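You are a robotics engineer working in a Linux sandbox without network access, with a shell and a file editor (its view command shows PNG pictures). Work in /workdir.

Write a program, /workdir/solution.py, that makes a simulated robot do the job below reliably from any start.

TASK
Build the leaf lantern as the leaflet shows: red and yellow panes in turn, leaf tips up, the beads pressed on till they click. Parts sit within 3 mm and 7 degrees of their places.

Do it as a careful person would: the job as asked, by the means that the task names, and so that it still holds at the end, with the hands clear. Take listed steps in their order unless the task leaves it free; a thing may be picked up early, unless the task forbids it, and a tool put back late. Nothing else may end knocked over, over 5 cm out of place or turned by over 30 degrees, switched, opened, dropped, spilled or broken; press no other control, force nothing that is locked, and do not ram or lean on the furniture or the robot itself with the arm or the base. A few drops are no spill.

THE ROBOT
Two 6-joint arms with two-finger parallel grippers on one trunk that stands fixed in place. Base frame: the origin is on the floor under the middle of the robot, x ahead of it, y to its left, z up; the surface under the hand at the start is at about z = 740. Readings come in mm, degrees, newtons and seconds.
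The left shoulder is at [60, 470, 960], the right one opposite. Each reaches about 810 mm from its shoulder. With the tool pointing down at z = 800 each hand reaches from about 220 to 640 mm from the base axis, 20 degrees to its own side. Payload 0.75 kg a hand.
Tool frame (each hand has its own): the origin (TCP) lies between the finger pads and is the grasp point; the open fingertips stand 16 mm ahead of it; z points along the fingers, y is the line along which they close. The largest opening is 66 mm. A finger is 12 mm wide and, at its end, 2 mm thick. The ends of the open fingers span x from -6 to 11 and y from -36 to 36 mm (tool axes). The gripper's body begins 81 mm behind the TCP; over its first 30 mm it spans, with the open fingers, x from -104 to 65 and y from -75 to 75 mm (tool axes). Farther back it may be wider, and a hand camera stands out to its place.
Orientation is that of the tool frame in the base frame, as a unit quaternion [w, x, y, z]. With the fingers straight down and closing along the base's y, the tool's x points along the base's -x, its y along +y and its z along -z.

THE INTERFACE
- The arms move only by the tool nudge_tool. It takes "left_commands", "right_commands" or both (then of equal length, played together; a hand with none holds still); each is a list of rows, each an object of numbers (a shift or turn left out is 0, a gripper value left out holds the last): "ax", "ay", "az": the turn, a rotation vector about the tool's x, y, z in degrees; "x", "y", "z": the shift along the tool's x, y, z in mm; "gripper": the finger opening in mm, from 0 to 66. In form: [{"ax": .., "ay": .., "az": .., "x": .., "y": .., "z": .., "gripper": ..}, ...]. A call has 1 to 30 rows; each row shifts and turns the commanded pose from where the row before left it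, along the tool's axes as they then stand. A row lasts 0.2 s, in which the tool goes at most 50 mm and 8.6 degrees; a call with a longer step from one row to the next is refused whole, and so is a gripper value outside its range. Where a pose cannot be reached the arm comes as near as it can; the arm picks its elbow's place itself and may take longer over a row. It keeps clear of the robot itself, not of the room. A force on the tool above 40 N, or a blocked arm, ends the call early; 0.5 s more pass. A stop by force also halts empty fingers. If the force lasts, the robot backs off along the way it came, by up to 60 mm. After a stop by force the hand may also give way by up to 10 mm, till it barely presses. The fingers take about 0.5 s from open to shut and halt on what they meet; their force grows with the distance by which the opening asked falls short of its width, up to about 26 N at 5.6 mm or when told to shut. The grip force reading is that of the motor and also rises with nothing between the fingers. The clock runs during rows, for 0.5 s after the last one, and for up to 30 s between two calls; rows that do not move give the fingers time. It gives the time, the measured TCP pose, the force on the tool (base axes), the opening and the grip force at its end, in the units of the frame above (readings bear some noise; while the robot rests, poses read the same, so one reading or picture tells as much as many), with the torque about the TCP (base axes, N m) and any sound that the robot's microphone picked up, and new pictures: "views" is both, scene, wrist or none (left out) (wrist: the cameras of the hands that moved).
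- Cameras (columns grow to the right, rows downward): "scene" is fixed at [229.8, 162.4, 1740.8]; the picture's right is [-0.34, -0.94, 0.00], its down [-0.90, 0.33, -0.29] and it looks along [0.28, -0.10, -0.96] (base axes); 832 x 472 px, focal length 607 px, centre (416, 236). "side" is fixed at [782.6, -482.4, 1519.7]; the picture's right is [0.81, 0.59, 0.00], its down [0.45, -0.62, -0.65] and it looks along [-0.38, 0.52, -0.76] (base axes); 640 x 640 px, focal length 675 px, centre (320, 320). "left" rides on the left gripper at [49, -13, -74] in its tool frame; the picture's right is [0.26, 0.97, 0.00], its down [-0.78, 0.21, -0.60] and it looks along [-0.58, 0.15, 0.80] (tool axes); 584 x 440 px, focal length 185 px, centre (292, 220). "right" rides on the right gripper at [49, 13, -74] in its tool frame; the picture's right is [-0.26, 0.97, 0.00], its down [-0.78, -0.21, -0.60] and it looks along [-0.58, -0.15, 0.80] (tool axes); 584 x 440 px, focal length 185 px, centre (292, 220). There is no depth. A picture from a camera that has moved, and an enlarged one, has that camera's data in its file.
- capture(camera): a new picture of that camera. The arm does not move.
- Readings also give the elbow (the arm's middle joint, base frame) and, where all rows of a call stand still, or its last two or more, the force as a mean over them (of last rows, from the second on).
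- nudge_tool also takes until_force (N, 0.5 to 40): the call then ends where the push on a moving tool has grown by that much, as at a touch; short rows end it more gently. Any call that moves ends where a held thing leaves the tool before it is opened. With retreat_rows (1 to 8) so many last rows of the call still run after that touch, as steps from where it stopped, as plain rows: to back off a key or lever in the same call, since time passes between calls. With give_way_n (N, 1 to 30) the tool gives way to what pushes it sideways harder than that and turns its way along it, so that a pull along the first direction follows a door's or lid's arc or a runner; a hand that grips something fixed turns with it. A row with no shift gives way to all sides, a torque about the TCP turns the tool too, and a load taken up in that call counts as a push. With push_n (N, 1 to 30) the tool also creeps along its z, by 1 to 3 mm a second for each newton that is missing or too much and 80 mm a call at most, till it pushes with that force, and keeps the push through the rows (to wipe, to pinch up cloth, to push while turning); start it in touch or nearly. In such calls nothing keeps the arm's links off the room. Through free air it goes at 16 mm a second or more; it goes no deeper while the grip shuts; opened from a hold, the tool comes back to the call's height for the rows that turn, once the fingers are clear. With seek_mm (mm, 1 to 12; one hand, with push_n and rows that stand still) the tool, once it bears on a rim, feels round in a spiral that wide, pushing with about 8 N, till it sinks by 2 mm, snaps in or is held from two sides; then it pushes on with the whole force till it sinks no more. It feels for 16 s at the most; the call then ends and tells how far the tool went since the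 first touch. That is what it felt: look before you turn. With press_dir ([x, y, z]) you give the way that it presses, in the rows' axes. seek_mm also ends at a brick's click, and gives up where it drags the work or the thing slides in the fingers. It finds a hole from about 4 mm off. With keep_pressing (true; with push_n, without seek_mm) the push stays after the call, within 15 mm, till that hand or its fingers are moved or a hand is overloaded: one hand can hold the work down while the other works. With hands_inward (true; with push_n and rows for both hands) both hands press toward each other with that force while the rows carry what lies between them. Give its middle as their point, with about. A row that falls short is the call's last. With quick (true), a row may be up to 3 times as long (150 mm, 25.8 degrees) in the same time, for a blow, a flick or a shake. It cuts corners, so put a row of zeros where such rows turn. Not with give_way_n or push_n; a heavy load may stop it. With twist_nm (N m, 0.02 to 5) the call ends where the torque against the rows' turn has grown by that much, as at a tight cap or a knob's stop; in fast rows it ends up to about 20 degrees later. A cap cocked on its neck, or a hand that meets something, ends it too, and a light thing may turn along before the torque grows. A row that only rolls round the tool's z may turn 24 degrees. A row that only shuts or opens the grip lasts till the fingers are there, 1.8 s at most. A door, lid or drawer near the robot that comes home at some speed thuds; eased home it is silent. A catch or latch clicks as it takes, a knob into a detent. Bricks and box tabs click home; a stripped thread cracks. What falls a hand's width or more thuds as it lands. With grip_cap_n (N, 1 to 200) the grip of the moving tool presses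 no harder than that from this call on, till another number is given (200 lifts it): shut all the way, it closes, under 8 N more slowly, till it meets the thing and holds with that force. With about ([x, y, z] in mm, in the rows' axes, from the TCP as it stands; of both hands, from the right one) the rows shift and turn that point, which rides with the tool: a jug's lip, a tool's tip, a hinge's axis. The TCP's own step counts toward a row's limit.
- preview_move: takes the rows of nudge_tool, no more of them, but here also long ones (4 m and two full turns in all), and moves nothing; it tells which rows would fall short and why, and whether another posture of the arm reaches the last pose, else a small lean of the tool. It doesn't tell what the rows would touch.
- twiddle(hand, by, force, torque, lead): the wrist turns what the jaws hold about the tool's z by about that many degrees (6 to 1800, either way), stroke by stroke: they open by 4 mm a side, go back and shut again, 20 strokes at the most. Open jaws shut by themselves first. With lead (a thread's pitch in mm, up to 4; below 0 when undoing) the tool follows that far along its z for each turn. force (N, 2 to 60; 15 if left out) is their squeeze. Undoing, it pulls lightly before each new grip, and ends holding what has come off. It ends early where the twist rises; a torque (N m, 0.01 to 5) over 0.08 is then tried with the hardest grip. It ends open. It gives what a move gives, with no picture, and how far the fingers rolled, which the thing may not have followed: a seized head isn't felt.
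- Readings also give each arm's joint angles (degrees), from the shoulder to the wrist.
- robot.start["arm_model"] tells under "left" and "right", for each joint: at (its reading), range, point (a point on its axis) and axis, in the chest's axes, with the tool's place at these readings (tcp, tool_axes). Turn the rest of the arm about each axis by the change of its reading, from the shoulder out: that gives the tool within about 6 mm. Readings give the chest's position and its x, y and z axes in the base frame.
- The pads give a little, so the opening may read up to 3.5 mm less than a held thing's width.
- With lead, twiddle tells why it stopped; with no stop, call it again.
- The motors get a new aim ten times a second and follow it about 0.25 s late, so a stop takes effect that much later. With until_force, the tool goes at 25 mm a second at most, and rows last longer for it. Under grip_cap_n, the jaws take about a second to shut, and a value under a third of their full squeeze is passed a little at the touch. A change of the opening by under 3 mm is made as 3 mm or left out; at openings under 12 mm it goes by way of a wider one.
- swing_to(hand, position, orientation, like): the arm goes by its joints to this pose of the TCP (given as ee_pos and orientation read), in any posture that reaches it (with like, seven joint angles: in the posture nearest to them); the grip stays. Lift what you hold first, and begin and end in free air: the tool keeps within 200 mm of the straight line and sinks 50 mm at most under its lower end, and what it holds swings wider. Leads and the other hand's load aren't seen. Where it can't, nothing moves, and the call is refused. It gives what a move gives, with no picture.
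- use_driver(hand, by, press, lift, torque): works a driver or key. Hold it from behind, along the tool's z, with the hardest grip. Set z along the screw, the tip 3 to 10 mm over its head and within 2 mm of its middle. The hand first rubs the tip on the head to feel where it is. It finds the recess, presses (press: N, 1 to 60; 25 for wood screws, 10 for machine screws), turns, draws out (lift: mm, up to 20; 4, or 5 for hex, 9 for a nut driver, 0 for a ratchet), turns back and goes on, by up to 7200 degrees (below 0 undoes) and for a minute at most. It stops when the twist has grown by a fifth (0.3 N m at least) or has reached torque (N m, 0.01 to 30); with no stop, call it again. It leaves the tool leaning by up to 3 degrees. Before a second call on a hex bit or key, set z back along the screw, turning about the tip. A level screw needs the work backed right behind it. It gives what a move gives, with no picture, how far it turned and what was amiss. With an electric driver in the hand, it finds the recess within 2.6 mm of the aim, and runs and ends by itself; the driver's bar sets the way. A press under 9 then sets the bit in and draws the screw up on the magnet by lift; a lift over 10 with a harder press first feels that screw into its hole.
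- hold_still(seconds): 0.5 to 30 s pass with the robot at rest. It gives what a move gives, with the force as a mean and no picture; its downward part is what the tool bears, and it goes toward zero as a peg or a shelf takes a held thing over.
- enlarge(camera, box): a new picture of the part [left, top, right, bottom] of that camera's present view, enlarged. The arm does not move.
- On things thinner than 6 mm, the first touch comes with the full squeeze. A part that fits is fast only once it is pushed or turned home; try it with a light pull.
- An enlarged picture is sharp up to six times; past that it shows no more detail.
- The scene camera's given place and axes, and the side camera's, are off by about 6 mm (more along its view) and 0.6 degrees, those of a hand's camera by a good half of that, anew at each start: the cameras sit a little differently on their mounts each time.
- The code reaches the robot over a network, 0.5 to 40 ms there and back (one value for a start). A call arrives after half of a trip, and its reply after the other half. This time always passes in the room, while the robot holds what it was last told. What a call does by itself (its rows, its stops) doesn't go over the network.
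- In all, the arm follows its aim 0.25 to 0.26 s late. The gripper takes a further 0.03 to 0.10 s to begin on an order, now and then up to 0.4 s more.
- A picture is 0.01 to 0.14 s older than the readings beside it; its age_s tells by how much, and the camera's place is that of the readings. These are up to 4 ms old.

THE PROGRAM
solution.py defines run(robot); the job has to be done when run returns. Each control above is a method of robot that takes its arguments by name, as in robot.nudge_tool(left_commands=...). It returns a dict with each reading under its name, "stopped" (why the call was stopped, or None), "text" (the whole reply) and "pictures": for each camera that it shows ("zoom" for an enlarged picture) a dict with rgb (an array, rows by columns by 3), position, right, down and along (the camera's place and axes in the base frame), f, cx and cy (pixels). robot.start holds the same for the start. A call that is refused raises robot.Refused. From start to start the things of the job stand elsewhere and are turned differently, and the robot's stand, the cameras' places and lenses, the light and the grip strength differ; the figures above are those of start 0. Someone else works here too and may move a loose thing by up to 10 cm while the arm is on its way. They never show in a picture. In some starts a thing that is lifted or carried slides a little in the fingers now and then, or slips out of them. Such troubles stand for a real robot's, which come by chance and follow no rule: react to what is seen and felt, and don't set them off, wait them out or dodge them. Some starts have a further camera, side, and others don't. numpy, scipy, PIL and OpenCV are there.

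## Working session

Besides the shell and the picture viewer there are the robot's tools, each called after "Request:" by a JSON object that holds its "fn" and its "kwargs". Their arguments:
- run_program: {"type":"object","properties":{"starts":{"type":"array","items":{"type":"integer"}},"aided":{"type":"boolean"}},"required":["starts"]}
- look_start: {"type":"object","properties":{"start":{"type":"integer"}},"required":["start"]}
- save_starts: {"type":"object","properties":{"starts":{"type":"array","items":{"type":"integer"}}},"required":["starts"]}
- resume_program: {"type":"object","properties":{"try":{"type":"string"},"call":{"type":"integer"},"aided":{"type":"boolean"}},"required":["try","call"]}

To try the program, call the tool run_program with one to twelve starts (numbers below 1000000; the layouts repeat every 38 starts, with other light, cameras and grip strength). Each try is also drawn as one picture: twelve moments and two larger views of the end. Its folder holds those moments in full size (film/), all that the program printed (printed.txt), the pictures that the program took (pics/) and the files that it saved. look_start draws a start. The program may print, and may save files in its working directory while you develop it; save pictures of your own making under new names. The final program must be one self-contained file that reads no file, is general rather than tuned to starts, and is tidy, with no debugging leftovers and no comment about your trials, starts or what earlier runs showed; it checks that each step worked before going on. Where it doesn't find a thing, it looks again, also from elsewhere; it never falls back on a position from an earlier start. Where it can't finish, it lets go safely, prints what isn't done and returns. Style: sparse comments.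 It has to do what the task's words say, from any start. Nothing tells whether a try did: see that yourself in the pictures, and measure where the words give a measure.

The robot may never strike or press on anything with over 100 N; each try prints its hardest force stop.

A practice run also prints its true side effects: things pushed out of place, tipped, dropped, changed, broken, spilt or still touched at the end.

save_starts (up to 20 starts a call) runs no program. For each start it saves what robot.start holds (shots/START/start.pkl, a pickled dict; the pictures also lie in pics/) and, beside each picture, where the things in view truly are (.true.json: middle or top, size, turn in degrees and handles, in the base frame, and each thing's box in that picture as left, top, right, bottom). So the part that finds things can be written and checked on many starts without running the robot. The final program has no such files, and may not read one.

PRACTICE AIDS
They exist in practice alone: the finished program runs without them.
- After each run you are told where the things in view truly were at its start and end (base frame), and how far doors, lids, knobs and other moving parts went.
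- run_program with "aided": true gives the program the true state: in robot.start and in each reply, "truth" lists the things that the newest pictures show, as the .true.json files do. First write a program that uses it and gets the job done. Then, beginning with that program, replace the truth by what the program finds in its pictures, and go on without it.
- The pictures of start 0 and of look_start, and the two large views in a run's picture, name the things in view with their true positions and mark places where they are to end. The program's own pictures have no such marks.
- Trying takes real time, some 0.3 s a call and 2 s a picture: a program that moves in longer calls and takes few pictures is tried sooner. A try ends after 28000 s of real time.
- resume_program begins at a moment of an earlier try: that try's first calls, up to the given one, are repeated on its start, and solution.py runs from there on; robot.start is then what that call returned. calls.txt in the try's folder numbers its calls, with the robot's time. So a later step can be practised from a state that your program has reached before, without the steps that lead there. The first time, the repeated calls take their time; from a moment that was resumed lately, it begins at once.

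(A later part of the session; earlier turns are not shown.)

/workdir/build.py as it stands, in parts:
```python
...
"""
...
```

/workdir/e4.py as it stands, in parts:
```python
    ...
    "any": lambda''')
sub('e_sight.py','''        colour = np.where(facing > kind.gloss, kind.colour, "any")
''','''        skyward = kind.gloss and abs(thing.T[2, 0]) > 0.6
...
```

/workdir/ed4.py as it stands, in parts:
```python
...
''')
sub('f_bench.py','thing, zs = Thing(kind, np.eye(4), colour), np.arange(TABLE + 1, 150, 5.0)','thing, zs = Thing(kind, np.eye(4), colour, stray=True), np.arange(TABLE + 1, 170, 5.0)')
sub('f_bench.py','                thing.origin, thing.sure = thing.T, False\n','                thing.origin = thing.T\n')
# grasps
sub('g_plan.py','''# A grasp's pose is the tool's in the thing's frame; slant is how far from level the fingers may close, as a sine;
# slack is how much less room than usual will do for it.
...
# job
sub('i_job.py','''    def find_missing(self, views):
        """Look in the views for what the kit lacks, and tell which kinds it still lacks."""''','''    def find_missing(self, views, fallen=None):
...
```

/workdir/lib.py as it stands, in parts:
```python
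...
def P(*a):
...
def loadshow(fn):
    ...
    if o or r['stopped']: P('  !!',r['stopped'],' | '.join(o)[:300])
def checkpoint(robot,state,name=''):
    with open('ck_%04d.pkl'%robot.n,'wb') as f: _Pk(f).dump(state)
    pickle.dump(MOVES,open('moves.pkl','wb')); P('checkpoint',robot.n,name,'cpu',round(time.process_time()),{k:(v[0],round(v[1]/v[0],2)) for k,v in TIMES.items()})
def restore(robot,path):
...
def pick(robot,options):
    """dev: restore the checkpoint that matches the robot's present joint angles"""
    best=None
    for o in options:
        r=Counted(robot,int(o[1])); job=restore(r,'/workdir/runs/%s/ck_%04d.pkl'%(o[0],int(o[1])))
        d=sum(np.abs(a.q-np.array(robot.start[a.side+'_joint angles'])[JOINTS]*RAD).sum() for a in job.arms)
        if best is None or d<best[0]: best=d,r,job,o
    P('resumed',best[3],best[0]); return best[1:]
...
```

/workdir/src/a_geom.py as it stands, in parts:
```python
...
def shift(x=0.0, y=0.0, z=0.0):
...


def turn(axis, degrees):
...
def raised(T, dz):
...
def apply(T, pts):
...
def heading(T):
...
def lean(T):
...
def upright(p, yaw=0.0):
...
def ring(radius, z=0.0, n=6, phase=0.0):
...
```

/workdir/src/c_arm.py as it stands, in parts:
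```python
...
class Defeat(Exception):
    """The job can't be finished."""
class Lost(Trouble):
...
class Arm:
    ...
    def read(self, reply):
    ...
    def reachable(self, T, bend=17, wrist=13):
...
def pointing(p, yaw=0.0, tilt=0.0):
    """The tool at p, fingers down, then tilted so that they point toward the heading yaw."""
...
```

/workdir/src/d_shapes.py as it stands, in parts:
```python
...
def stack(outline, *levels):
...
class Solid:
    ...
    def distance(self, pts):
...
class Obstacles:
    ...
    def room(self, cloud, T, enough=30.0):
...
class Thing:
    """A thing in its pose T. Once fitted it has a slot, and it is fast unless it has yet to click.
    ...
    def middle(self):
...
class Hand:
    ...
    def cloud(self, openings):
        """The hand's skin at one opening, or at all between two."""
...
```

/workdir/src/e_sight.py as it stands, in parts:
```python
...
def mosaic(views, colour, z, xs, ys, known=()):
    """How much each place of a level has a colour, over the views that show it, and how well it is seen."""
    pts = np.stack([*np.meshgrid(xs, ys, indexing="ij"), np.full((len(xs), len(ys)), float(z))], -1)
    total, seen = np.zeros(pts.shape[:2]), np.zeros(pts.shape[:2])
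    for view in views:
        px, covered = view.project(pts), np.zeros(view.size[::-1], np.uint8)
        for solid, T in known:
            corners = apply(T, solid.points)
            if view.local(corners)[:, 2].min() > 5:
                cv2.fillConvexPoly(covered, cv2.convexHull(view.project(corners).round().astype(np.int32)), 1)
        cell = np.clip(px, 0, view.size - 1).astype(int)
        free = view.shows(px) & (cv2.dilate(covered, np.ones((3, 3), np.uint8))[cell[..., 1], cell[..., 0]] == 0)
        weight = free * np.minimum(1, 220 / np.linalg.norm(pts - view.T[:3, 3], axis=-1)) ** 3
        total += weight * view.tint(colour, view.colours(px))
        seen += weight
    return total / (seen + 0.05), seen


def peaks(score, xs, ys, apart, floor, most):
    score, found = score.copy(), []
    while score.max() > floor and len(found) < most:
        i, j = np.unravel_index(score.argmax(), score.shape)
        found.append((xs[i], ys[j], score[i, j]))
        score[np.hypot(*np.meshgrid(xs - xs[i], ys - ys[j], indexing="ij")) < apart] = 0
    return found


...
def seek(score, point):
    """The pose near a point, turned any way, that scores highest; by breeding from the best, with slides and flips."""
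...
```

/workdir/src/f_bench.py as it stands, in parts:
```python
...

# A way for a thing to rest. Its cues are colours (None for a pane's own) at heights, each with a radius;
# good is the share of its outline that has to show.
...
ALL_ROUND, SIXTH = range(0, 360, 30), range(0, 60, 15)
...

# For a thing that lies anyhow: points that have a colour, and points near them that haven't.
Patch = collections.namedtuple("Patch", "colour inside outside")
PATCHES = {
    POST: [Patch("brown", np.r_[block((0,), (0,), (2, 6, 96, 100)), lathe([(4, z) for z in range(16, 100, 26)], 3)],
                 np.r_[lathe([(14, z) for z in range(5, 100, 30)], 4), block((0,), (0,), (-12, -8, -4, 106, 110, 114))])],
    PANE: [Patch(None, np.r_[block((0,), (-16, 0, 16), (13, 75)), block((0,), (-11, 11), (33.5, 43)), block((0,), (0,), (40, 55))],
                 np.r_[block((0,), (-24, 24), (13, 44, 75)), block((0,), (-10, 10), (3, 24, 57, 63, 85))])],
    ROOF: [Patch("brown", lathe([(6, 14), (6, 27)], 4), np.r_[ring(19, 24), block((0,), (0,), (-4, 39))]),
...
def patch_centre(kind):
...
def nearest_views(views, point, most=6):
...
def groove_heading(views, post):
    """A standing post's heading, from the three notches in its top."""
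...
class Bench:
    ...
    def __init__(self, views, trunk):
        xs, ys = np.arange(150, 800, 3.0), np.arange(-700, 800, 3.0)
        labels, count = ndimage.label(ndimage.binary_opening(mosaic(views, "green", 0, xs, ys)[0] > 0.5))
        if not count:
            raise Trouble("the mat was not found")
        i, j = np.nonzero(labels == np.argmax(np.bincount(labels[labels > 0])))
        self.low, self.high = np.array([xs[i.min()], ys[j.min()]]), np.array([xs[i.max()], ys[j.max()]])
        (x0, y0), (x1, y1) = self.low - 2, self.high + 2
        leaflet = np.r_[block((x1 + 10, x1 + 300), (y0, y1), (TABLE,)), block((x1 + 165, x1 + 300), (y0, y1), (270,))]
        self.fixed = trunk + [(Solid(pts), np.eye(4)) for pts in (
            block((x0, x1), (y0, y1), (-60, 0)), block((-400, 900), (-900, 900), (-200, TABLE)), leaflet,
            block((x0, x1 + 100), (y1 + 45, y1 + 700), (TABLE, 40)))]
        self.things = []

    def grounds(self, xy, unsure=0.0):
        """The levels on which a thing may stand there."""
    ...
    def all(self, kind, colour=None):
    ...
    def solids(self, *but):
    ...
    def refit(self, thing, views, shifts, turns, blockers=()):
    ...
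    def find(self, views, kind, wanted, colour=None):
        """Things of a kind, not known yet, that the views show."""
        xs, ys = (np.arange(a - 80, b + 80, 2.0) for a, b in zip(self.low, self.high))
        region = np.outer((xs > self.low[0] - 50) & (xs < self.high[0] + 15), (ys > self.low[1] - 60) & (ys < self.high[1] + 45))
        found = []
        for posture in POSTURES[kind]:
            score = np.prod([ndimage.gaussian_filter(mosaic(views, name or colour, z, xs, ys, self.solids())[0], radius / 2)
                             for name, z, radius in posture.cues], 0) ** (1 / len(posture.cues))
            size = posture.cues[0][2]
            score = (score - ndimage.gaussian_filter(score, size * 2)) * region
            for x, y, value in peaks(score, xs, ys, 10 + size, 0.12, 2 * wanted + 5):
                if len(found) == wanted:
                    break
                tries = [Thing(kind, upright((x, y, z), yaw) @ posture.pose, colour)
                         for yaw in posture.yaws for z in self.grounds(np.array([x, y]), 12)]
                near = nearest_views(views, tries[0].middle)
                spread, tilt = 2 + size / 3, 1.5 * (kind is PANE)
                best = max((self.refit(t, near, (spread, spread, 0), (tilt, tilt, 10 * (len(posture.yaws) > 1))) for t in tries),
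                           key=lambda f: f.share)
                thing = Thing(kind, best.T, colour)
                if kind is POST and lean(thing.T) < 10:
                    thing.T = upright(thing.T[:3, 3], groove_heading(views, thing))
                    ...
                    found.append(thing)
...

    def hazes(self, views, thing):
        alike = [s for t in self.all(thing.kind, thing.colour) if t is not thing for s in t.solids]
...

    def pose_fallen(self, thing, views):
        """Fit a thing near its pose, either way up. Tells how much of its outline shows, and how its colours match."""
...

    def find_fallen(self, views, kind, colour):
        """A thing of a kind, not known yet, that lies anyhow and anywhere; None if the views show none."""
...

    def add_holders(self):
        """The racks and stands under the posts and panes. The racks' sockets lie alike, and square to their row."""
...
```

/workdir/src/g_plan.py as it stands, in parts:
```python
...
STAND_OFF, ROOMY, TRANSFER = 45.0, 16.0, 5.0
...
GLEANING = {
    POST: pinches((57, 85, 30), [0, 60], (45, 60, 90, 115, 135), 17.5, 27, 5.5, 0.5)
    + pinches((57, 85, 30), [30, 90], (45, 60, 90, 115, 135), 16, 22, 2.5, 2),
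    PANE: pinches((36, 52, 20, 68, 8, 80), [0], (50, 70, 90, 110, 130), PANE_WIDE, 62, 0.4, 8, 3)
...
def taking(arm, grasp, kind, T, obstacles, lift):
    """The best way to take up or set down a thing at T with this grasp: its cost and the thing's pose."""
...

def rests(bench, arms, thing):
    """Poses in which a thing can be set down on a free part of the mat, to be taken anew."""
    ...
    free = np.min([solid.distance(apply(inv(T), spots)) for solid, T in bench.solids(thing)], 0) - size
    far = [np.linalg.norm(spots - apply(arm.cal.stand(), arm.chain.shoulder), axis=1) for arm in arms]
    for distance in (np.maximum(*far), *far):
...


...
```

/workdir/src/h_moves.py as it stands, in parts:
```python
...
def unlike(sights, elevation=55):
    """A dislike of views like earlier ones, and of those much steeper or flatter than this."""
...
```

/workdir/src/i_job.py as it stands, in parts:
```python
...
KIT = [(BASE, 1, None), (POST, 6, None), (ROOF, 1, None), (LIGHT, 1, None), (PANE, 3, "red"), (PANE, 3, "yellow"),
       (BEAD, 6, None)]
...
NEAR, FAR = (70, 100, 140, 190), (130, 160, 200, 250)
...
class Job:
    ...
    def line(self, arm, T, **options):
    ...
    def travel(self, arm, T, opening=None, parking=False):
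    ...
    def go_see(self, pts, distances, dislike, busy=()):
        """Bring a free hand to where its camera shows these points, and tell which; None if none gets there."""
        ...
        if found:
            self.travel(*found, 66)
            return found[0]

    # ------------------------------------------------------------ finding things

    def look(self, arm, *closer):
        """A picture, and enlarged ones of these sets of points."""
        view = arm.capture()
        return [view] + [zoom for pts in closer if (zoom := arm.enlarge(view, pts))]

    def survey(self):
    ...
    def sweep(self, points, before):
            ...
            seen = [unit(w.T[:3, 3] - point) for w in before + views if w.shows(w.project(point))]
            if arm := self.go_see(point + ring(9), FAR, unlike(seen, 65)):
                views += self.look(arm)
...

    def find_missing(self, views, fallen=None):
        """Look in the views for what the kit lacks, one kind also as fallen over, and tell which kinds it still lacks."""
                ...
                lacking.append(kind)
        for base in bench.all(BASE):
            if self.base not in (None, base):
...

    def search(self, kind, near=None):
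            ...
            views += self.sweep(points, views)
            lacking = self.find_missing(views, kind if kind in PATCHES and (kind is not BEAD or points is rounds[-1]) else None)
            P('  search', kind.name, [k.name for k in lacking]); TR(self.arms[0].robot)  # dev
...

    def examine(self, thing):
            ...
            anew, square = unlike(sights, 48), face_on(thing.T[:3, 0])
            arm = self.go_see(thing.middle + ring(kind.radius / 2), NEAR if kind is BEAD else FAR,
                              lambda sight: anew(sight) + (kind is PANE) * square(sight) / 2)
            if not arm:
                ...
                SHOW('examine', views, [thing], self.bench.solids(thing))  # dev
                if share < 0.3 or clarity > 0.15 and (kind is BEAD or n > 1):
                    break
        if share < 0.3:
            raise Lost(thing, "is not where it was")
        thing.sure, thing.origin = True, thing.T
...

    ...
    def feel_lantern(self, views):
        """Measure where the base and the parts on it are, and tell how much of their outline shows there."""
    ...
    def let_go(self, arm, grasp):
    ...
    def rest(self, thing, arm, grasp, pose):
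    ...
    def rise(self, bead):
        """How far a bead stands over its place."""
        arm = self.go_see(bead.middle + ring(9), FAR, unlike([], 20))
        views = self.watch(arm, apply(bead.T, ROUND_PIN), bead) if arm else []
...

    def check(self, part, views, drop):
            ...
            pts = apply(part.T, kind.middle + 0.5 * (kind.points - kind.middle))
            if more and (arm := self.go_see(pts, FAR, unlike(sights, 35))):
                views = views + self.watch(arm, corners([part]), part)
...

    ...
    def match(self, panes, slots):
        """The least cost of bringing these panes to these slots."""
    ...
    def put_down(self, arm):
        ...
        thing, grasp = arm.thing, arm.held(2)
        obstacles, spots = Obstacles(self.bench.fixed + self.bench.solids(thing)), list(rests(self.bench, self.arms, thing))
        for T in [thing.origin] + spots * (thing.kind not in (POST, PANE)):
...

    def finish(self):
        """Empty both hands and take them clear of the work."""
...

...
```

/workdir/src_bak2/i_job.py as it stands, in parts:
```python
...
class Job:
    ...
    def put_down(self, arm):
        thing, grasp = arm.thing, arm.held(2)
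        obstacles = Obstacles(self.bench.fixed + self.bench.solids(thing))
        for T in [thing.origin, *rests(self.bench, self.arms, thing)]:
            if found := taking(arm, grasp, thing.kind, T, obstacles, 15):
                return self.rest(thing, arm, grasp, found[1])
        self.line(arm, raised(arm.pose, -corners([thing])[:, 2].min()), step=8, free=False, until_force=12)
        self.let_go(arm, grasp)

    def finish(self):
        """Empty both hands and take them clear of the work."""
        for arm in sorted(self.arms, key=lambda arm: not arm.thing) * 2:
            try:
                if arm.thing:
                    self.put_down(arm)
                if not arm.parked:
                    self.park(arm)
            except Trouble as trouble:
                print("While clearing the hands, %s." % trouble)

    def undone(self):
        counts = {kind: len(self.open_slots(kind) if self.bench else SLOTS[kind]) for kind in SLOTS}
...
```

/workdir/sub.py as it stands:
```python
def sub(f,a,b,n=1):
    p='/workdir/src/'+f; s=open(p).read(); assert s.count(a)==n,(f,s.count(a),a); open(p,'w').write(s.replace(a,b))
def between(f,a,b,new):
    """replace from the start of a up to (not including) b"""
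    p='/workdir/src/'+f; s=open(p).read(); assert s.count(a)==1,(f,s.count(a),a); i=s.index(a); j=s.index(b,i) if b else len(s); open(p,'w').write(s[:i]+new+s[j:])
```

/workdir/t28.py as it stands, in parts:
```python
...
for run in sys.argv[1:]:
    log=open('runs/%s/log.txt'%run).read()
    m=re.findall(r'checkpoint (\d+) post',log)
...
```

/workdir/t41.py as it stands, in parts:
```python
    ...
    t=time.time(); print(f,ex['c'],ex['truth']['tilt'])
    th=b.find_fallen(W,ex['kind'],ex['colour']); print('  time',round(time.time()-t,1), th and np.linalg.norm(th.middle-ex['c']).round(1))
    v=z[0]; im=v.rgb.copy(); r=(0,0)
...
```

```bash
cd /workdir; cat > ed5.py <<'EOF'
from sub import *
between('f_bench.py','    def find_fallen(self','    def add_holders','''    def fallen(self, views, kind, colour):
        """A thing of a kind, not known yet, that lies anyhow and anywhere; None if the views show none."""
        thing, zs = Thing(kind, np.eye(4), colour, stray=True), np.arange(TABLE + 1, 170, 5.0)
        xs, ys = (np.arange(a - 70, b + 70, 5.0) for a, b in zip(self.low, self.high))
        volume = ndimage.gaussian_filter(self.hazes(views, thing)[0](np.stack(np.meshgrid(xs, ys, zs, indexing="ij"), -1)), 1.2)
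        volume -= ndimage.gaussian_filter(volume, 4)
        for x, y, value in peaks(volume.max(2), xs, ys, 25, 0.05, 10):
            point = np.array([x, y, zs[volume[xs == x][0, ys == y].argmax()]])
            near = nearest_views(views, point)
            thing.T = seek(functools.partial(contrast, kind, self.hazes(near, thing)), point) @ inv(patch_centre(kind))
            share, matched = self.pose_fallen(thing, near)
            P('   fallen', point, round(value, 2), thing.middle, round(lean(thing.T)), round(share, 2), round(matched, 2))  # dev
            if share > 0.3 and matched > 0.3 and share + matched > 0.85:
                thing.origin = thing.T
                return thing

    def find_again(self, views, kind, colour):
        """Look for a lost thing both as standing and as fallen, and keep what fits better."""
        standing = self.find(views, kind, 1, colour)
        self.things = [t for t in self.things if t not in standing]
        found = [(self.refit(t, nearest_views(views, t.middle), (0.5,) * 3, (0.5,) * 3).share + 0.08 * (t in standing), t)
                 for t in standing + [self.fallen(views, kind, colour)] if t]
        P('   again', [(round(s, 2), t.middle) for s, t in found])  # dev
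        self.things += [max(found, key=lambda f: f[0])[1]] if found else []
        return bool(found)

''')
between('i_job.py','    def find_missing(self','        for base in bench.all(BASE):','''    def find_missing(self, views, lost=None):
        """Look in the views for what the kit lacks, for the lost kind also as fallen, and tell which kinds it still lacks."""
        bench, lacking = self.bench, []
        if self.base and not bench.all(BASE) and self.feel_lantern(views) > 0.38:
            bench.things.append(self.base)
        for kind, count, colour in KIT:
            wanted = count - len(bench.all(kind, colour))
            if kind is lost and kind is not BASE:
                wanted -= sum(bench.find_again(views, kind, colour) for _ in range(wanted))
            elif wanted:
                wanted -= len(bench.find(views, kind, wanted, colour))
            lacking += [kind] * (wanted > 0)
''')
sub('i_job.py','kind if kind in PATCHES and (kind is not BEAD or points is rounds[-1]) else None','kind')
sub('i_job.py','''            self.travel(*found, 66)
            return found[0]
''','''            self.travel(*found, 66)
            return found[0]

    def glance(self, *view):
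        """Like go_see, for a view that can be done without."""
        try:
            return self.go_see(*view)
        except Trouble:
            return None
''')
sub('i_job.py','if arm := self.go_see(point + ring(9)','if arm := self.glance(point + ring(9)')
sub('i_job.py','arm = self.go_see(thing.middle + ring(kind.radius / 2), NEAR if kind is BEAD else FAR,\n                              lambda','arm = self.glance(thing.middle + ring(kind.radius / 2), NEAR if kind is BEAD else FAR,\n                              lambda')
sub('i_job.py','arm = self.go_see(bead.middle + ring(9)','arm = self.glance(bead.middle + ring(9)')
sub('i_job.py','(arm := self.go_see(pts, FAR, unlike(sights, 35)))','(arm := self.glance(pts, FAR, unlike(sights, 35)))')
sub('g_plan.py','17.5, 27, 5.5, 0.5)','17.5, 27, 5.5, 5)')
sub('g_plan.py','16, 22, 2.5, 2)','16, 22, 2.5, 4)')
between('g_plan.py','def rests(bench','    far = [np.linalg','''def clearings(bench, thing, rim, pitch):
    """Spots all over the mat, and how far each is from the other things."""
    xs, ys = (np.arange(a + rim, b - rim, pitch) for a, b in zip(bench.low, bench.high))
    spots = np.array([(x, y, 6) for x in xs for y in ys])
    return spots, np.min([solid.distance(apply(inv(T), spots)) for solid, T in bench.solids(thing)], 0)


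def rests(bench, arms, thing):
    """Poses in which a thing can be set down on a free part of the mat, to be taken anew."""
    spots, free = clearings(bench, thing, 30 + thing.kind.radius, 10.0)
    free -= thing.kind.radius
''')
between('i_job.py','        obstacles, spots = Obstacles(self.bench.fixed + self.bench.solids(thing)), list(rests','    def finish','''        obstacles = Obstacles(self.bench.fixed + self.bench.solids(thing))
        for T in [thing.origin] + list(rests(self.bench, self.arms, thing)) * (thing.kind not in (POST, PANE)):
            if found := taking(arm, grasp, thing.kind, T, obstacles, 15):
                return self.rest(thing, arm, grasp, found[1])
        spots, free = clearings(self.bench, thing, 45, 25.0)
        pts = np.r_[arm.hand.cloud(grasp.opening).pts, apply(arm.hold, thing.kind.points)]
        for spot in spots[np.argsort(-free)]:
            tools = [pointing(spot, yaw, tilt) for yaw in ALL_ROUND for tilt in range(-60, 61, 15)]
            tools = [raised(tool, 2 - apply(tool, pts)[:, 2].min()) for tool in tools]
            for tool in sorted(tools, key=lambda tool: apply(tool @ arm.hold, thing.kind.middle)[2]):
                poses = tool, raised(tool, 15), tool @ shift(z=-STAND_OFF)
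                if all(arm.reachable(T) is not None for T in poses) and room(arm, raised(tool, 5), obstacles, grasp.opening) > 4:
                    self.travel(arm, poses[1])
                    self.line(arm, tool, step=4, free=False)
                    self.let_go(arm, grasp)
                    raise Lost(thing, "was laid aside")
        raise Defeat("there is no free place for the " + thing.kind.name)

''')
EOF
python3 ed5.py; sed -i 's/b.find_fallen(/b.fallen(/' t41.py; cat > t48.py <<'EOF'
from lib import *
import lib,glob
lib.P=print
# offline: find_again on the saved search views of a run: t48.py RUN
for f in sorted(glob.glob('runs/%s/show/*search_%s*.pkl'%(sys.argv[1],sys.argv[2]))):
    run=f.split('/')[1]; n=int(f.split('/')[-1][:3])
    L=open('runs/%s/log.txt'%run).read().split('\n'); i=L.index('    #%d'%n)
    ck=[l for l in L[:i] if l.startswith('checkpoint')][-1].split()
    if ck[2]!='trouble': continue
    job=restore(None,'runs/%s/ck_%04d.pkl'%(run,int(ck[1]))); V,TH,_=loadshow(f); th=job.lost
    if not th: continue
    print(f,th.kind.name,'was found at',TH[-1].middle,round(lean(TH[-1].T))); t=time.time()
    job.bench.find_again(V,th.kind,th.colour); print('   time',round(time.time()-t,1))
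EOF
python3 t48.py '03*' bead 2>&1 | cut -c1-170; python3 t48.py '03*' tea 2>&1| cut -c1-170;  python3 t48.py '03*' roof 2>&1| cut -c1-170
```

```text
runs/030_start76/show/038_search_bead.pkl bead was found at [ 481.23 -168.51    7.9 ] 0
   cand bead 481.0 -171.0 0.45 [ 481.23 -168.51   -0.  ] 0 0.63 298
   ends [0.37 0.26 0.38 0.27]
   fallen [ 483. -169.    7.] 0.17 [ 482.62 -167.21    7.76] 120 0.38 0.27
   ends [0.37 0.19 0.37 0.24]
   fallen [ 483. -144.   37.] 0.05 [ 480.61 -167.62    8.13] 112 0.37 0.24
   again [(0.73, array([ 481.23, -168.51,    7.9 ]))]
   time 1.0
runs/032_start76/show/069_search_bead.pkl bead was found at [454.36 -31.82   7.9 ] 0
   cand bead 455.0 -31.0 0.68 [454.36 -31.82   0.  ] 0 0.61 165
   ends [0.45 0.38 0.48 0.52]
   fallen [458. -34.   7.] 0.23 [452.29 -31.14  10.86] 106 0.48 0.52
   again [(0.69, array([454.36, -31.82,   7.9 ])), (0.48, array([452.29, -31.14,  10.86]))]
   time 0.6
runs/033_start80/show/211_search_bead.pkl bead was found at [ 325.83 -152.92    7.9 ] 0
   cand bead 326.0 -153.0 0.71 [ 325.83 -152.92   -0.  ] 0 0.54 308
   ends [0.32 0.46]
   fallen [452.  81. 142.] 0.41 [455.28  83.79 139.58] 15 0.32 0.46
   ends [0.39 0.76 0.37 0.65]
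   fallen [ 327. -154.    7.] 0.4 [ 324.78 -150.31   11.83] 122 0.39 0.76
   again [(0.63, array([ 325.83, -152.92,    7.9 ])), (0.39, array([ 324.78, -150.31,   11.83]))]
   time 1.0
runs/033_start92/show/204_search_bead.pkl bead was found at [ 477.36 -125.25    7.9 ] 0
   cand bead 477.0 -125.0 0.69 [ 477.36 -125.25   -0.  ] 0 0.61 281
   ends [0.43 0.79 0.43 0.76]
   fallen [ 478. -127.    7.] 0.38 [ 478.5  -127.35    8.89] 129 0.43 0.79
   again [(0.69, array([ 477.36, -125.25,    7.9 ])), (0.43, array([ 478.5 , -127.35,    8.89]))]
   time 0.7
runs/035_start153/show/191_search_bead.pkl bead was found at [353.57 -62.42   7.9 ] 0
   cand bead 354.0 -62.0 0.69 [353.57 -62.42   0.  ] 0 0.54 312
   ends [0.35 0.8  0.33 0.78]
   fallen [352. -61.  12.] 0.37 [353.35 -63.95   9.49] 136 0.35 0.8
   again [(0.62, array([353.57, -62.42,   7.9 ])), (0.35, array([353.35, -63.95,   9.49]))]
   time 0.7
runs/035_start153/show/231_search_bead.pkl bead was found at [ 290.48 -213.14    7.9 ] 0
   cand bead 290.0 -214.0 0.71 [ 290.48 -213.14   -0.  ] 0 0.52 308
   ends [0.38 0.78 0.36 0.73]
   fallen [ 292. -211.    7.] 0.38 [ 291.44 -215.47   10.46] 51 0.38 0.78
   again [(0.61, array([ 290.48, -213.14,    7.9 ])), (0.38, array([ 291.44, -215.47,   10.46]))]
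   time 0.8
runs/035_start153/show/246_search_bead.pkl bead was found at [ 341.47 -123.53    7.9 ] 0
   cand bead 342.0 -124.0 0.72 [ 341.47 -123.53   -0.  ] 0 0.56 308
   ends [0.36 0.57 0.36 0.61]
   fallen [ 342. -126.    7.] 0.38 [ 338.48 -121.14   13.83] 119 0.36 0.61
   again [(0.65, array([ 341.47, -123.53,    7.9 ])), (0.36, array([ 338.48, -121.14,   13.83]))]
   time 0.8
runs/035_start158/show/185_search_bead.pkl bead was found at [411.25  -5.3    7.9 ] 0
   cand bead 412.0 -6.0 0.74 [411.25  -5.3    0.  ] 0 0.55 212
   ends [0.4  0.59 0.38 0.77]
   fallen [412.  -3.   7.] 0.38 [409.3   -3.77  10.78] 122 0.38 0.77
   again [(0.63, array([411.25,  -5.3 ,   7.9 ])), (0.38, array([409.3 ,  -3.77,  10.78]))]
   time 0.6
runs/035_start158/show/229_search_bead.pkl bead was found at [ 371.3  -156.36    7.9 ] 0
   cand bead 372.0 -156.0 0.66 [ 371.3  -156.36    0.  ] 0 0.57 306
   ends [0.56 0.62]
   fallen [ 372. -158.    7.] 0.3 [ 371.2  -156.4     8.43] 4 0.56 0.62
   again [(0.65, array([ 371.3 , -156.36,    7.9 ])), (0.56, array([ 371.2 , -156.4 ,    8.43]))]
   time 0.6
runs/035_start153/show/004_search_tea .pkl tea light was found at [337.83  64.63  19.  ] 0
   cand tea light 338.0 68.0 0.61 [337.83  64.63   0.  ] 0 1.0 96
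   ends [0.17 0.34 0.14 0.52]
   fallen [337.  74.  17.] 0.5 [335.26  61.77  39.91] 63 0.14 0.52
   ends [0.16 0.45 0.34 0.24]
   fallen [627.  74.  27.] 0.46 [644.3   37.06  34.51] 45 0.34 0.24
   ends [0.54 0.25 0.56 0.32]
   fallen [552.  44.  87.] 0.42 [552.99  36.05  87.02] 35 0.56 0.32
   again [(1.08, array([337.83,  64.63,  19.  ])), (0.57, array([552.99,  36.05,  87.02]))]
   time 1.2
runs/035_start155/show/005_search_tea .pkl tea light was found at [ 632.55 -101.8    19.  ] 0
   cand tea light 388.0 -10.0 0.47 [400.73  -9.65   0.  ] 0 0.29 44
   cand tea light 622.0 144.0 0.45 [638.95 148.37  -9.  ] 0 0.41 90
   cand tea light 622.0 102.0 0.43 [637.17 102.8   -9.  ] 0 0.39 135
   cand tea light 622.0 66.0 0.42 [635.72  63.99  -9.  ] 0 0.31 120
   cand tea light 622.0 -130.0 0.42 [ 636.35 -135.84   -9.  ] 0 0.32 46
   cand tea light 620.0 124.0 0.4 [634.69 125.75  -9.  ] 0 0.29 127
   cand tea light 622.0 -110.0 0.4 [ 632.55 -101.8     0.  ] 0 0.43 45
   ends [0.77 0.53]
   fallen [392. -23.  37.] 0.51 [399.75 -20.13  49.88] 17 0.77 0.53
   again [(0.52, array([ 632.55, -101.8 ,   19.  ])), (0.62, array([399.75, -20.13,  49.88]))]
   time 1.0
runs/035_start157/show/006_search_tea .pkl tea light was found at [445.94   4.42  49.46] 0
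   cand tea light 560.0 -416.0 0.13 [ 561.17 -414.91   -9.  ] 0 0.07 31
   ends [0.98 0.47]
   fallen [437.   2.  47.] 0.51 [445.94   4.42  49.46] 0 0.98 0.47
   again [(0.98, array([445.94,   4.42,  49.46]))]
   time 0.6
runs/035_start153/show/176_search_roof.pkl roof was found at [399.86 282.41  15.5 ] 0
   cand roof 402.0 282.0 0.39 [399.86 282.41   0.  ] 30 0.46 392
   ends [0.22 0.39 0.23 0.44]
   fallen [362. 279.  -8.] 0.47 [396.77 279.35  15.09] 31 0.23 0.44
   ends [0.15 0.14 0.21 0.2 ]
   fallen [457. 179. 107.] 0.44 [464.98 171.1  110.65] 70 0.21 0.2
   ends [0.95 0.42]
   fallen [402. 279.  22.] 0.44 [398.72 282.36  22.61] 6 0.95 0.42
   again [(0.57, array([399.86, 282.41,  15.5 ])), (0.95, array([398.72, 282.36,  22.61]))]
   time 3.1
```

```bash
cd /workdir; cat > t49.py <<'EOF'
import re,glob,collections,numpy as np
S=collections.defaultdict(list)
for f in glob.glob('runs/0[23]*/log.txt'):
    for l in open(f):
        if l.startswith('checkpoint'): break
        m=re.match(r'   cand (tea light|\w+) .*\] (\S+) (\S+) (\d+)$',l.strip('\n'))
        if m: S[m.group(1)].append(float(m.group(3)))
for k,v in S.items(): print(k,np.histogram(v,np.arange(0,1.06,0.05))[0])
EOF
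python3 t49.py; (python3 t41.py 024 > a.txt &  python3 t41.py 135 > b.txt; wait); grep -h -B1 '  time' a.txt b.txt | grep fallen | awk '{print $(NF-1), $NF}' | sort -n | tr '\n' ';'
```

```text
base [ 0  0  0  0  0  0  0  0  0  0  0  0  0  0  0  0  0  0 16 45  2]
post [  0   0   3   0   0   0   0   0   0   1  15 120 158 108   1   0   0   0
   0   0   0]
roof [ 0 32 54  0  0  0  0  0  0  0  0  0  1  2  5  7 25  9  9  3  0]
tea light [ 0  0  0  0  0  0  0  0  0  0  0  0  0  0  1  8 21 17 13  7  0]
pane [  0   0   0   0   0   0   0   0   0  10  31 113 106 115  17  12   5   0
   0   0   1]
bead [  0   0   0   0   1   1   0   4  10  47 118 157  39   7   3   4   6   1
   2   0   0]
0.01 0.02;0.03 0.03;0.05 -0.02;0.1 0.14;0.55 0.69;0.63 0.65;0.64 0.46;0.65 0.62;0.66 0.63;0.67 0.64;0.68 0.43;0.68 0.6;0.68 0.68;0.69 0.5;0.7 0.5;0.7 0.56;0.7 0.62;0.71 0.54;0.71 0.67;0.71 0.69;0.71 0.73;0.72 0.46;0.72 0.61;0.72 0.66;0.72 0.67;0.73 0.31;0.73 0.68;0.74 0.68;0.74 0.72;0.75 0.79;0.76 0.41;0.76 0.48;0.76 0.65;0.77 0.7;0.78 0.51;0.78 0.63;0.79 0.55;0.79 0.68;0.8 0.84;0.82 0.7;0.82 0.76;0.84 0.58;0.84 0.61;0.84 0.86;0.85 0.78;0.86 0.85;0.89 0.79;
```

```bash
cd /workdir; grep -h '  examine' runs/02[6-9]*/log.txt runs/03[0-3]*/log.txt | awk '{print $(NF-1)}' | sort -n | head -12 | tr '\n' ' '
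cat > ed5.py <<'EOF'
from sub import *
between('f_bench.py','# A way for a thing to rest.','# For a thing that lies anyhow','''# How a thing stands. Its cues are colours (None for a pane's own) at heights, each with a radius;
# good is the share of its outline that has to show.
Posture = collections.namedtuple("Posture", "foot cues yaws good")
ON_SIDE, OVER = turn(EY, -90), turn(EY, 180)
ALL_ROUND, SIXTH = range(0, 360, 30), range(0, 60, 15)
POSTURES = {
    BASE: Posture(0, [("wood", BASE_TOP, 35)], SIXTH, 0.42),
    POST: Posture(1, [("brown", z, 3) for z in (30, 55, 80, 100)], (0, 30), 0.42),
    ROOF: Posture(0, [("brown", 17, 6), ("brown", 29, 6), ("wood", ROOF_THICK, 25)], SIXTH, 0.42),
    LIGHT: Posture(0, [("white", 17, 9)], [0], 0.58),
    PANE: Posture(0, [(None, z, 3) for z in (40, 50, 75)], range(0, 180, 30), 0.42),
    BEAD: Posture(0, [("orange", 6, 4)], [0], 0.32),
}

''')
sub('f_bench.py','''}


SPINS =''','''}
SPINS =''')
between('f_bench.py','        found = []\n        for posture in POSTURES[kind]:','    def hazes(','''        posture, found = POSTURES[kind], []
        score = np.prod([ndimage.gaussian_filter(mosaic(views, name or colour, z, xs, ys, self.solids()), radius / 2)
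                         for name, z, radius in posture.cues], 0) ** (1 / len(posture.cues))
        size = posture.cues[0][2]
        score = (score - ndimage.gaussian_filter(score, size * 2)) * region
        for x, y in peaks(score, xs, ys, 10 + size, 0.12, 2 * wanted + 5):
            if len(found) == wanted:
                break
            tries = [Thing(kind, upright((x, y, z + posture.foot), yaw), colour)
                     for yaw in posture.yaws for z in self.grounds(np.array([x, y]), 12)]
            near = nearest_views(views, tries[0].middle)
            spread, tilt = 2 + size / 3, 1.5 * (kind is PANE)
            best = max((self.refit(t, near, (spread, spread, 0), (tilt, tilt, 10 * (len(posture.yaws) > 1))) for t in tries),
                       key=lambda f: f.share)
            thing = Thing(kind, best.T, colour)
            if kind is POST:
                thing.T = upright(thing.T[:3, 3], groove_heading(views, thing))
                thing.T = self.refit(thing, near, (0.5, 0.5, 0), (0, 0, 7)).T
            P('   cand',kind.name,x,y,0,best.T[:3,3],round(heading(thing.T)),round(best.share,2),best.count)  # dev
            if best.share > posture.good and not any(np.linalg.norm(t.middle - thing.middle) < 13 for t in self.things):
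                found.append(thing)
                self.things.append(thing)
        return found

''')
sub('f_bench.py','mosaic(views, "green", 0, xs, ys)[0] > 0.5','mosaic(views, "green", 0, xs, ys) > 0.5')
sub('e_sight.py','over the views that show it, and how well it is seen."""','over the views that show it."""')
sub('e_sight.py','return total / (seen + 0.05), seen','return total / (seen + 0.05)')
sub('e_sight.py','found.append((xs[i], ys[j], score[i, j]))','found.append((xs[i], ys[j]))')
sub('f_bench.py','for x, y, value in peaks(volume','for x, y in peaks(volume')
sub('f_bench.py',"P('   fallen', point, round(value, 2), thing","P('   fallen', point, thing")
sub('f_bench.py','''            if share > 0.3 and matched > 0.3 and share + matched > 0.85:
''','''            apart = all(solid.distance(apply(inv(T), [thing.middle]))[0] > -3 for solid, T in self.solids())
            if apart and share > POSTURES[kind].good and matched > max(0.28, 0.85 - share):
''')
sub('f_bench.py','apart = all(','clear = all(');sub('f_bench.py','if apart and','if clear and')
sub('i_job.py','if share < 0.3 or clarity','if share < POSTURES[kind].good or clarity')
sub('i_job.py','''        if share < 0.3:
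            raise Lost(thing''','''        if share < POSTURES[kind].good:
            raise Lost(thing''')
EOF
python3 ed5.py; grep -n 'mosaic(\|peaks(' src/*.py; python3 t48.py '035*' '' 2>&1 | grep -E 'again|^runs' | cut -c1-170
```

```text
0.11 0.11 0.38 0.6 0.61 0.61 0.61 0.61 0.61 0.61 0.61 0.61 src/e_sight.py:120:def mosaic(views, colour, z, xs, ys, known=()):
src/e_sight.py:138:def peaks(score, xs, ys, apart, floor, most):
src/f_bench.py:107:        labels, count = ndimage.label(ndimage.binary_opening(mosaic(views, "green", 0, xs, ys) > 0.5))
src/f_bench.py:169:        score = np.prod([ndimage.gaussian_filter(mosaic(views, name or colour, z, xs, ys, self.solids()), radius / 2)
src/f_bench.py:173:        for x, y in peaks(score, xs, ys, 10 + size, 0.12, 2 * wanted + 5):
src/f_bench.py:226:        for x, y in peaks(volume.max(2), xs, ys, 25, 0.05, 10):
runs/035_start152/show/014_search_post.pkl post was found at [486.25 442.03   7.8 ] 91
   again [(0.69, array([486.25, 442.03,   7.8 ]))]
runs/035_start152/show/088_search_pane.pkl pane was found at [ 606.6  -129.79   44.  ] 2
   again []
runs/035_start152/show/102_search_pane.pkl pane was found at [480.33  26.29  36.86] 55
   again [(0.71, array([480.22,  26.17,  37.07]))]
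runs/035_start153/show/004_search_tea .pkl tea light was found at [337.83  64.63  19.  ] 0
   again [(1.08, array([337.83,  64.63,  19.  ]))]
runs/035_start153/show/018_search_post.pkl post was found at [561.15 448.19  10.14] 101
   again [(0.7, array([561.15, 448.19,  10.14]))]
runs/035_start153/show/024_search_post.pkl post was found at [542.29 314.03  67.01] 21
   again [(0.51, array([542.29, 314.03,  67.01]))]
runs/035_start153/show/142_search_pane.pkl pane was found at [557.92 -43.99  44.  ] 4
   again [(0.8, array([557.92, -43.99,  44.  ])), (0.71, array([557.71, -44.04,  44.94]))]
runs/035_start153/show/146_search_pane.pkl pane was found at [595.84   8.24   1.8 ] 89
   again [(0.77, array([595.84,   8.24,   1.8 ]))]
runs/035_start153/show/176_search_roof.pkl roof was found at [399.86 282.41  15.5 ] 0
   again [(0.57, array([399.86, 282.41,  15.5 ])), (0.95, array([398.72, 282.36,  22.61]))]
runs/035_start153/show/191_search_bead.pkl bead was found at [353.57 -62.42   7.9 ] 0
   again [(0.62, array([353.57, -62.42,   7.9 ])), (0.35, array([353.35, -63.95,   9.49]))]
runs/035_start153/show/231_search_bead.pkl bead was found at [ 290.48 -213.14    7.9 ] 0
   again [(0.61, array([ 290.48, -213.14,    7.9 ])), (0.38, array([ 291.44, -215.47,   10.46]))]
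runs/035_start153/show/246_search_bead.pkl bead was found at [ 341.47 -123.53    7.9 ] 0
   again [(0.65, array([ 341.47, -123.53,    7.9 ])), (0.36, array([ 338.48, -121.14,   13.83]))]
runs/035_start154/show/024_search_post.pkl post was found at [592.58 207.74  10.6 ] 90
   again [(0.67, array([592.58, 207.74,  10.6 ]))]
runs/035_start154/show/054_search_post.pkl post was found at [510.61 254.24  22.44] 71
   again [(0.71, array([510.61, 254.24,  22.44]))]
runs/035_start154/show/124_search_pane.pkl pane was found at [472.72  16.54  12.56] 98
   again [(0.8, array([472.72,  16.54,  12.56]))]
runs/035_start154/show/158_search_pane.pkl pane was found at [589.27  73.46   1.72] 90
   again [(0.76, array([589.27,  73.46,   1.72]))]
runs/035_start155/show/005_search_tea .pkl tea light was found at [ 632.55 -101.8    19.  ] 0
   again [(0.62, array([399.75, -20.13,  49.88]))]
runs/035_start156/show/054_search_post.pkl post was found at [356.01 161.53   8.  ] 90
   again [(0.8, array([356.01, 161.53,   8.  ]))]
runs/035_start156/show/060_search_post.pkl post was found at [479.85 232.32  25.69] 85
   again [(0.72, array([479.85, 232.32,  25.69]))]
runs/035_start157/show/006_search_tea .pkl tea light was found at [445.94   4.42  49.46] 0
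   again [(0.98, array([445.94,   4.42,  49.46]))]
runs/035_start157/show/022_search_post.pkl post was found at [554.14 342.32  11.66] 102
   again [(0.72, array([554.14, 342.32,  11.66]))]
runs/035_start157/show/080_search_post.pkl post was found at [478.11 124.9   26.62] 84
   again [(0.61, array([478.11, 124.9 ,  26.62]))]
runs/035_start157/show/158_search_pane.pkl pane was found at [ 556.56 -229.75   44.  ] 2
   again []
runs/035_start157/show/162_search_pane.pkl pane was found at [ 489.64 -227.33   11.68] 76
   again [(0.73, array([ 489.66, -227.26,   11.81]))]
runs/035_start158/show/024_search_post.pkl post was found at [432.64 398.46  15.92] 98
   again [(0.72, array([432.64, 398.46,  15.92]))]
runs/035_start158/show/054_search_post.pkl post was found at [485.75 303.13  21.83] 90
   again [(0.81, array([485.75, 303.13,  21.83]))]
runs/035_start158/show/104_search_pane.pkl pane was found at [466.06  24.14  13.27] 105
   again [(0.86, array([466.06,  24.14,  13.27]))]
runs/035_start158/show/144_search_pane.pkl pane was found at [488.65 -67.58   9.85] 79
   again [(0.79, array([488.65, -67.58,   9.85]))]
runs/035_start158/show/185_search_bead.pkl bead was found at [411.25  -5.3    7.9 ] 0
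   again [(0.63, array([411.25,  -5.3 ,   7.9 ])), (0.38, array([409.3 ,  -3.77,  10.78]))]
runs/035_start158/show/229_search_bead.pkl bead was found at [ 371.3  -156.36    7.9 ] 0
   again [(0.65, array([ 371.3 , -156.36,    7.9 ])), (0.56, array([ 371.2 , -156.4 ,    8.43]))]
runs/035_start159/show/054_search_post.pkl post was found at [237.74 162.49  50.5 ] 0
   again [(0.58, array([237.74, 162.49,  50.5 ])), (0.63, array([416.93, 187.91,  24.64]))]
runs/035_start159/show/056_search_post.pkl post was found at [390.41 170.96  60.08] 128
   again [(0.36, array([390.41, 170.96,  60.08]))]
runs/035_start159/show/059_search_post.pkl post was found at [416.37 188.35  25.55] 69
   again [(0.66, array([416.37, 188.35,  25.55]))]
runs/035_start159/show/065_search_post.pkl post was found at [460.39 195.79  52.35] 32
   again [(0.68, array([460.39, 195.79,  52.35]))]
runs/035_start159/show/095_search_pane.pkl pane was found at [ 556.86 -129.81   44.  ] 2
   again []
runs/035_start159/show/143_search_pane.pkl pane was found at [ 452.89 -213.12   44.  ] 4
   again [(0.72, array([ 452.71, -213.12,   44.  ]))]
```

```bash
cd /workdir; python3 - <<'EOF'
from sub import *
sub('f_bench.py','''        region = np.outer((xs > self.low[0] - 50) & (xs < self.high[0] + 15), (ys > self.low[1] - 60) & (ys < self.high[1] + 45))
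''','''        beside = kind not in (POST, PANE)
        low, high = self.low - np.array((50, 60)) * beside, self.high + np.array((15, 45)) * beside
        region = np.outer((xs > low[0]) & (xs < high[0]), (ys > low[1]) & (ys < high[1]))
''')
EOF
grep -h '   cand p' runs/03[345]*/log.txt | awk '{print $3}' | sort -n | awk '{a[NR]=$1} END{print a[1],a[NR]}'; python3 - <<'EOF'
from lib import *
import glob
m=[]
for r in glob.glob('runs/03[345]_*'):
    j=restore(None,sorted(glob.glob(r+'/ck_*.pkl'))[0]); b=j.bench
    m.append(min(min((t.middle[:2]-b.low).min(),(b.high-t.middle[:2]).min()) for t in b.all(POST)+b.all(PANE)))
print(np.round(m))
EOF
python3 build.py dev; cp -r src src_bak9
```

```text
238.0 617.0
[41. 43. 44. 41. 42. 43. 43. 43. 44. 43. 43. 43. 41. 43. 42. 42. 41. 43. 43. 43. 41. 44. 44. 44.]
22 lines
```

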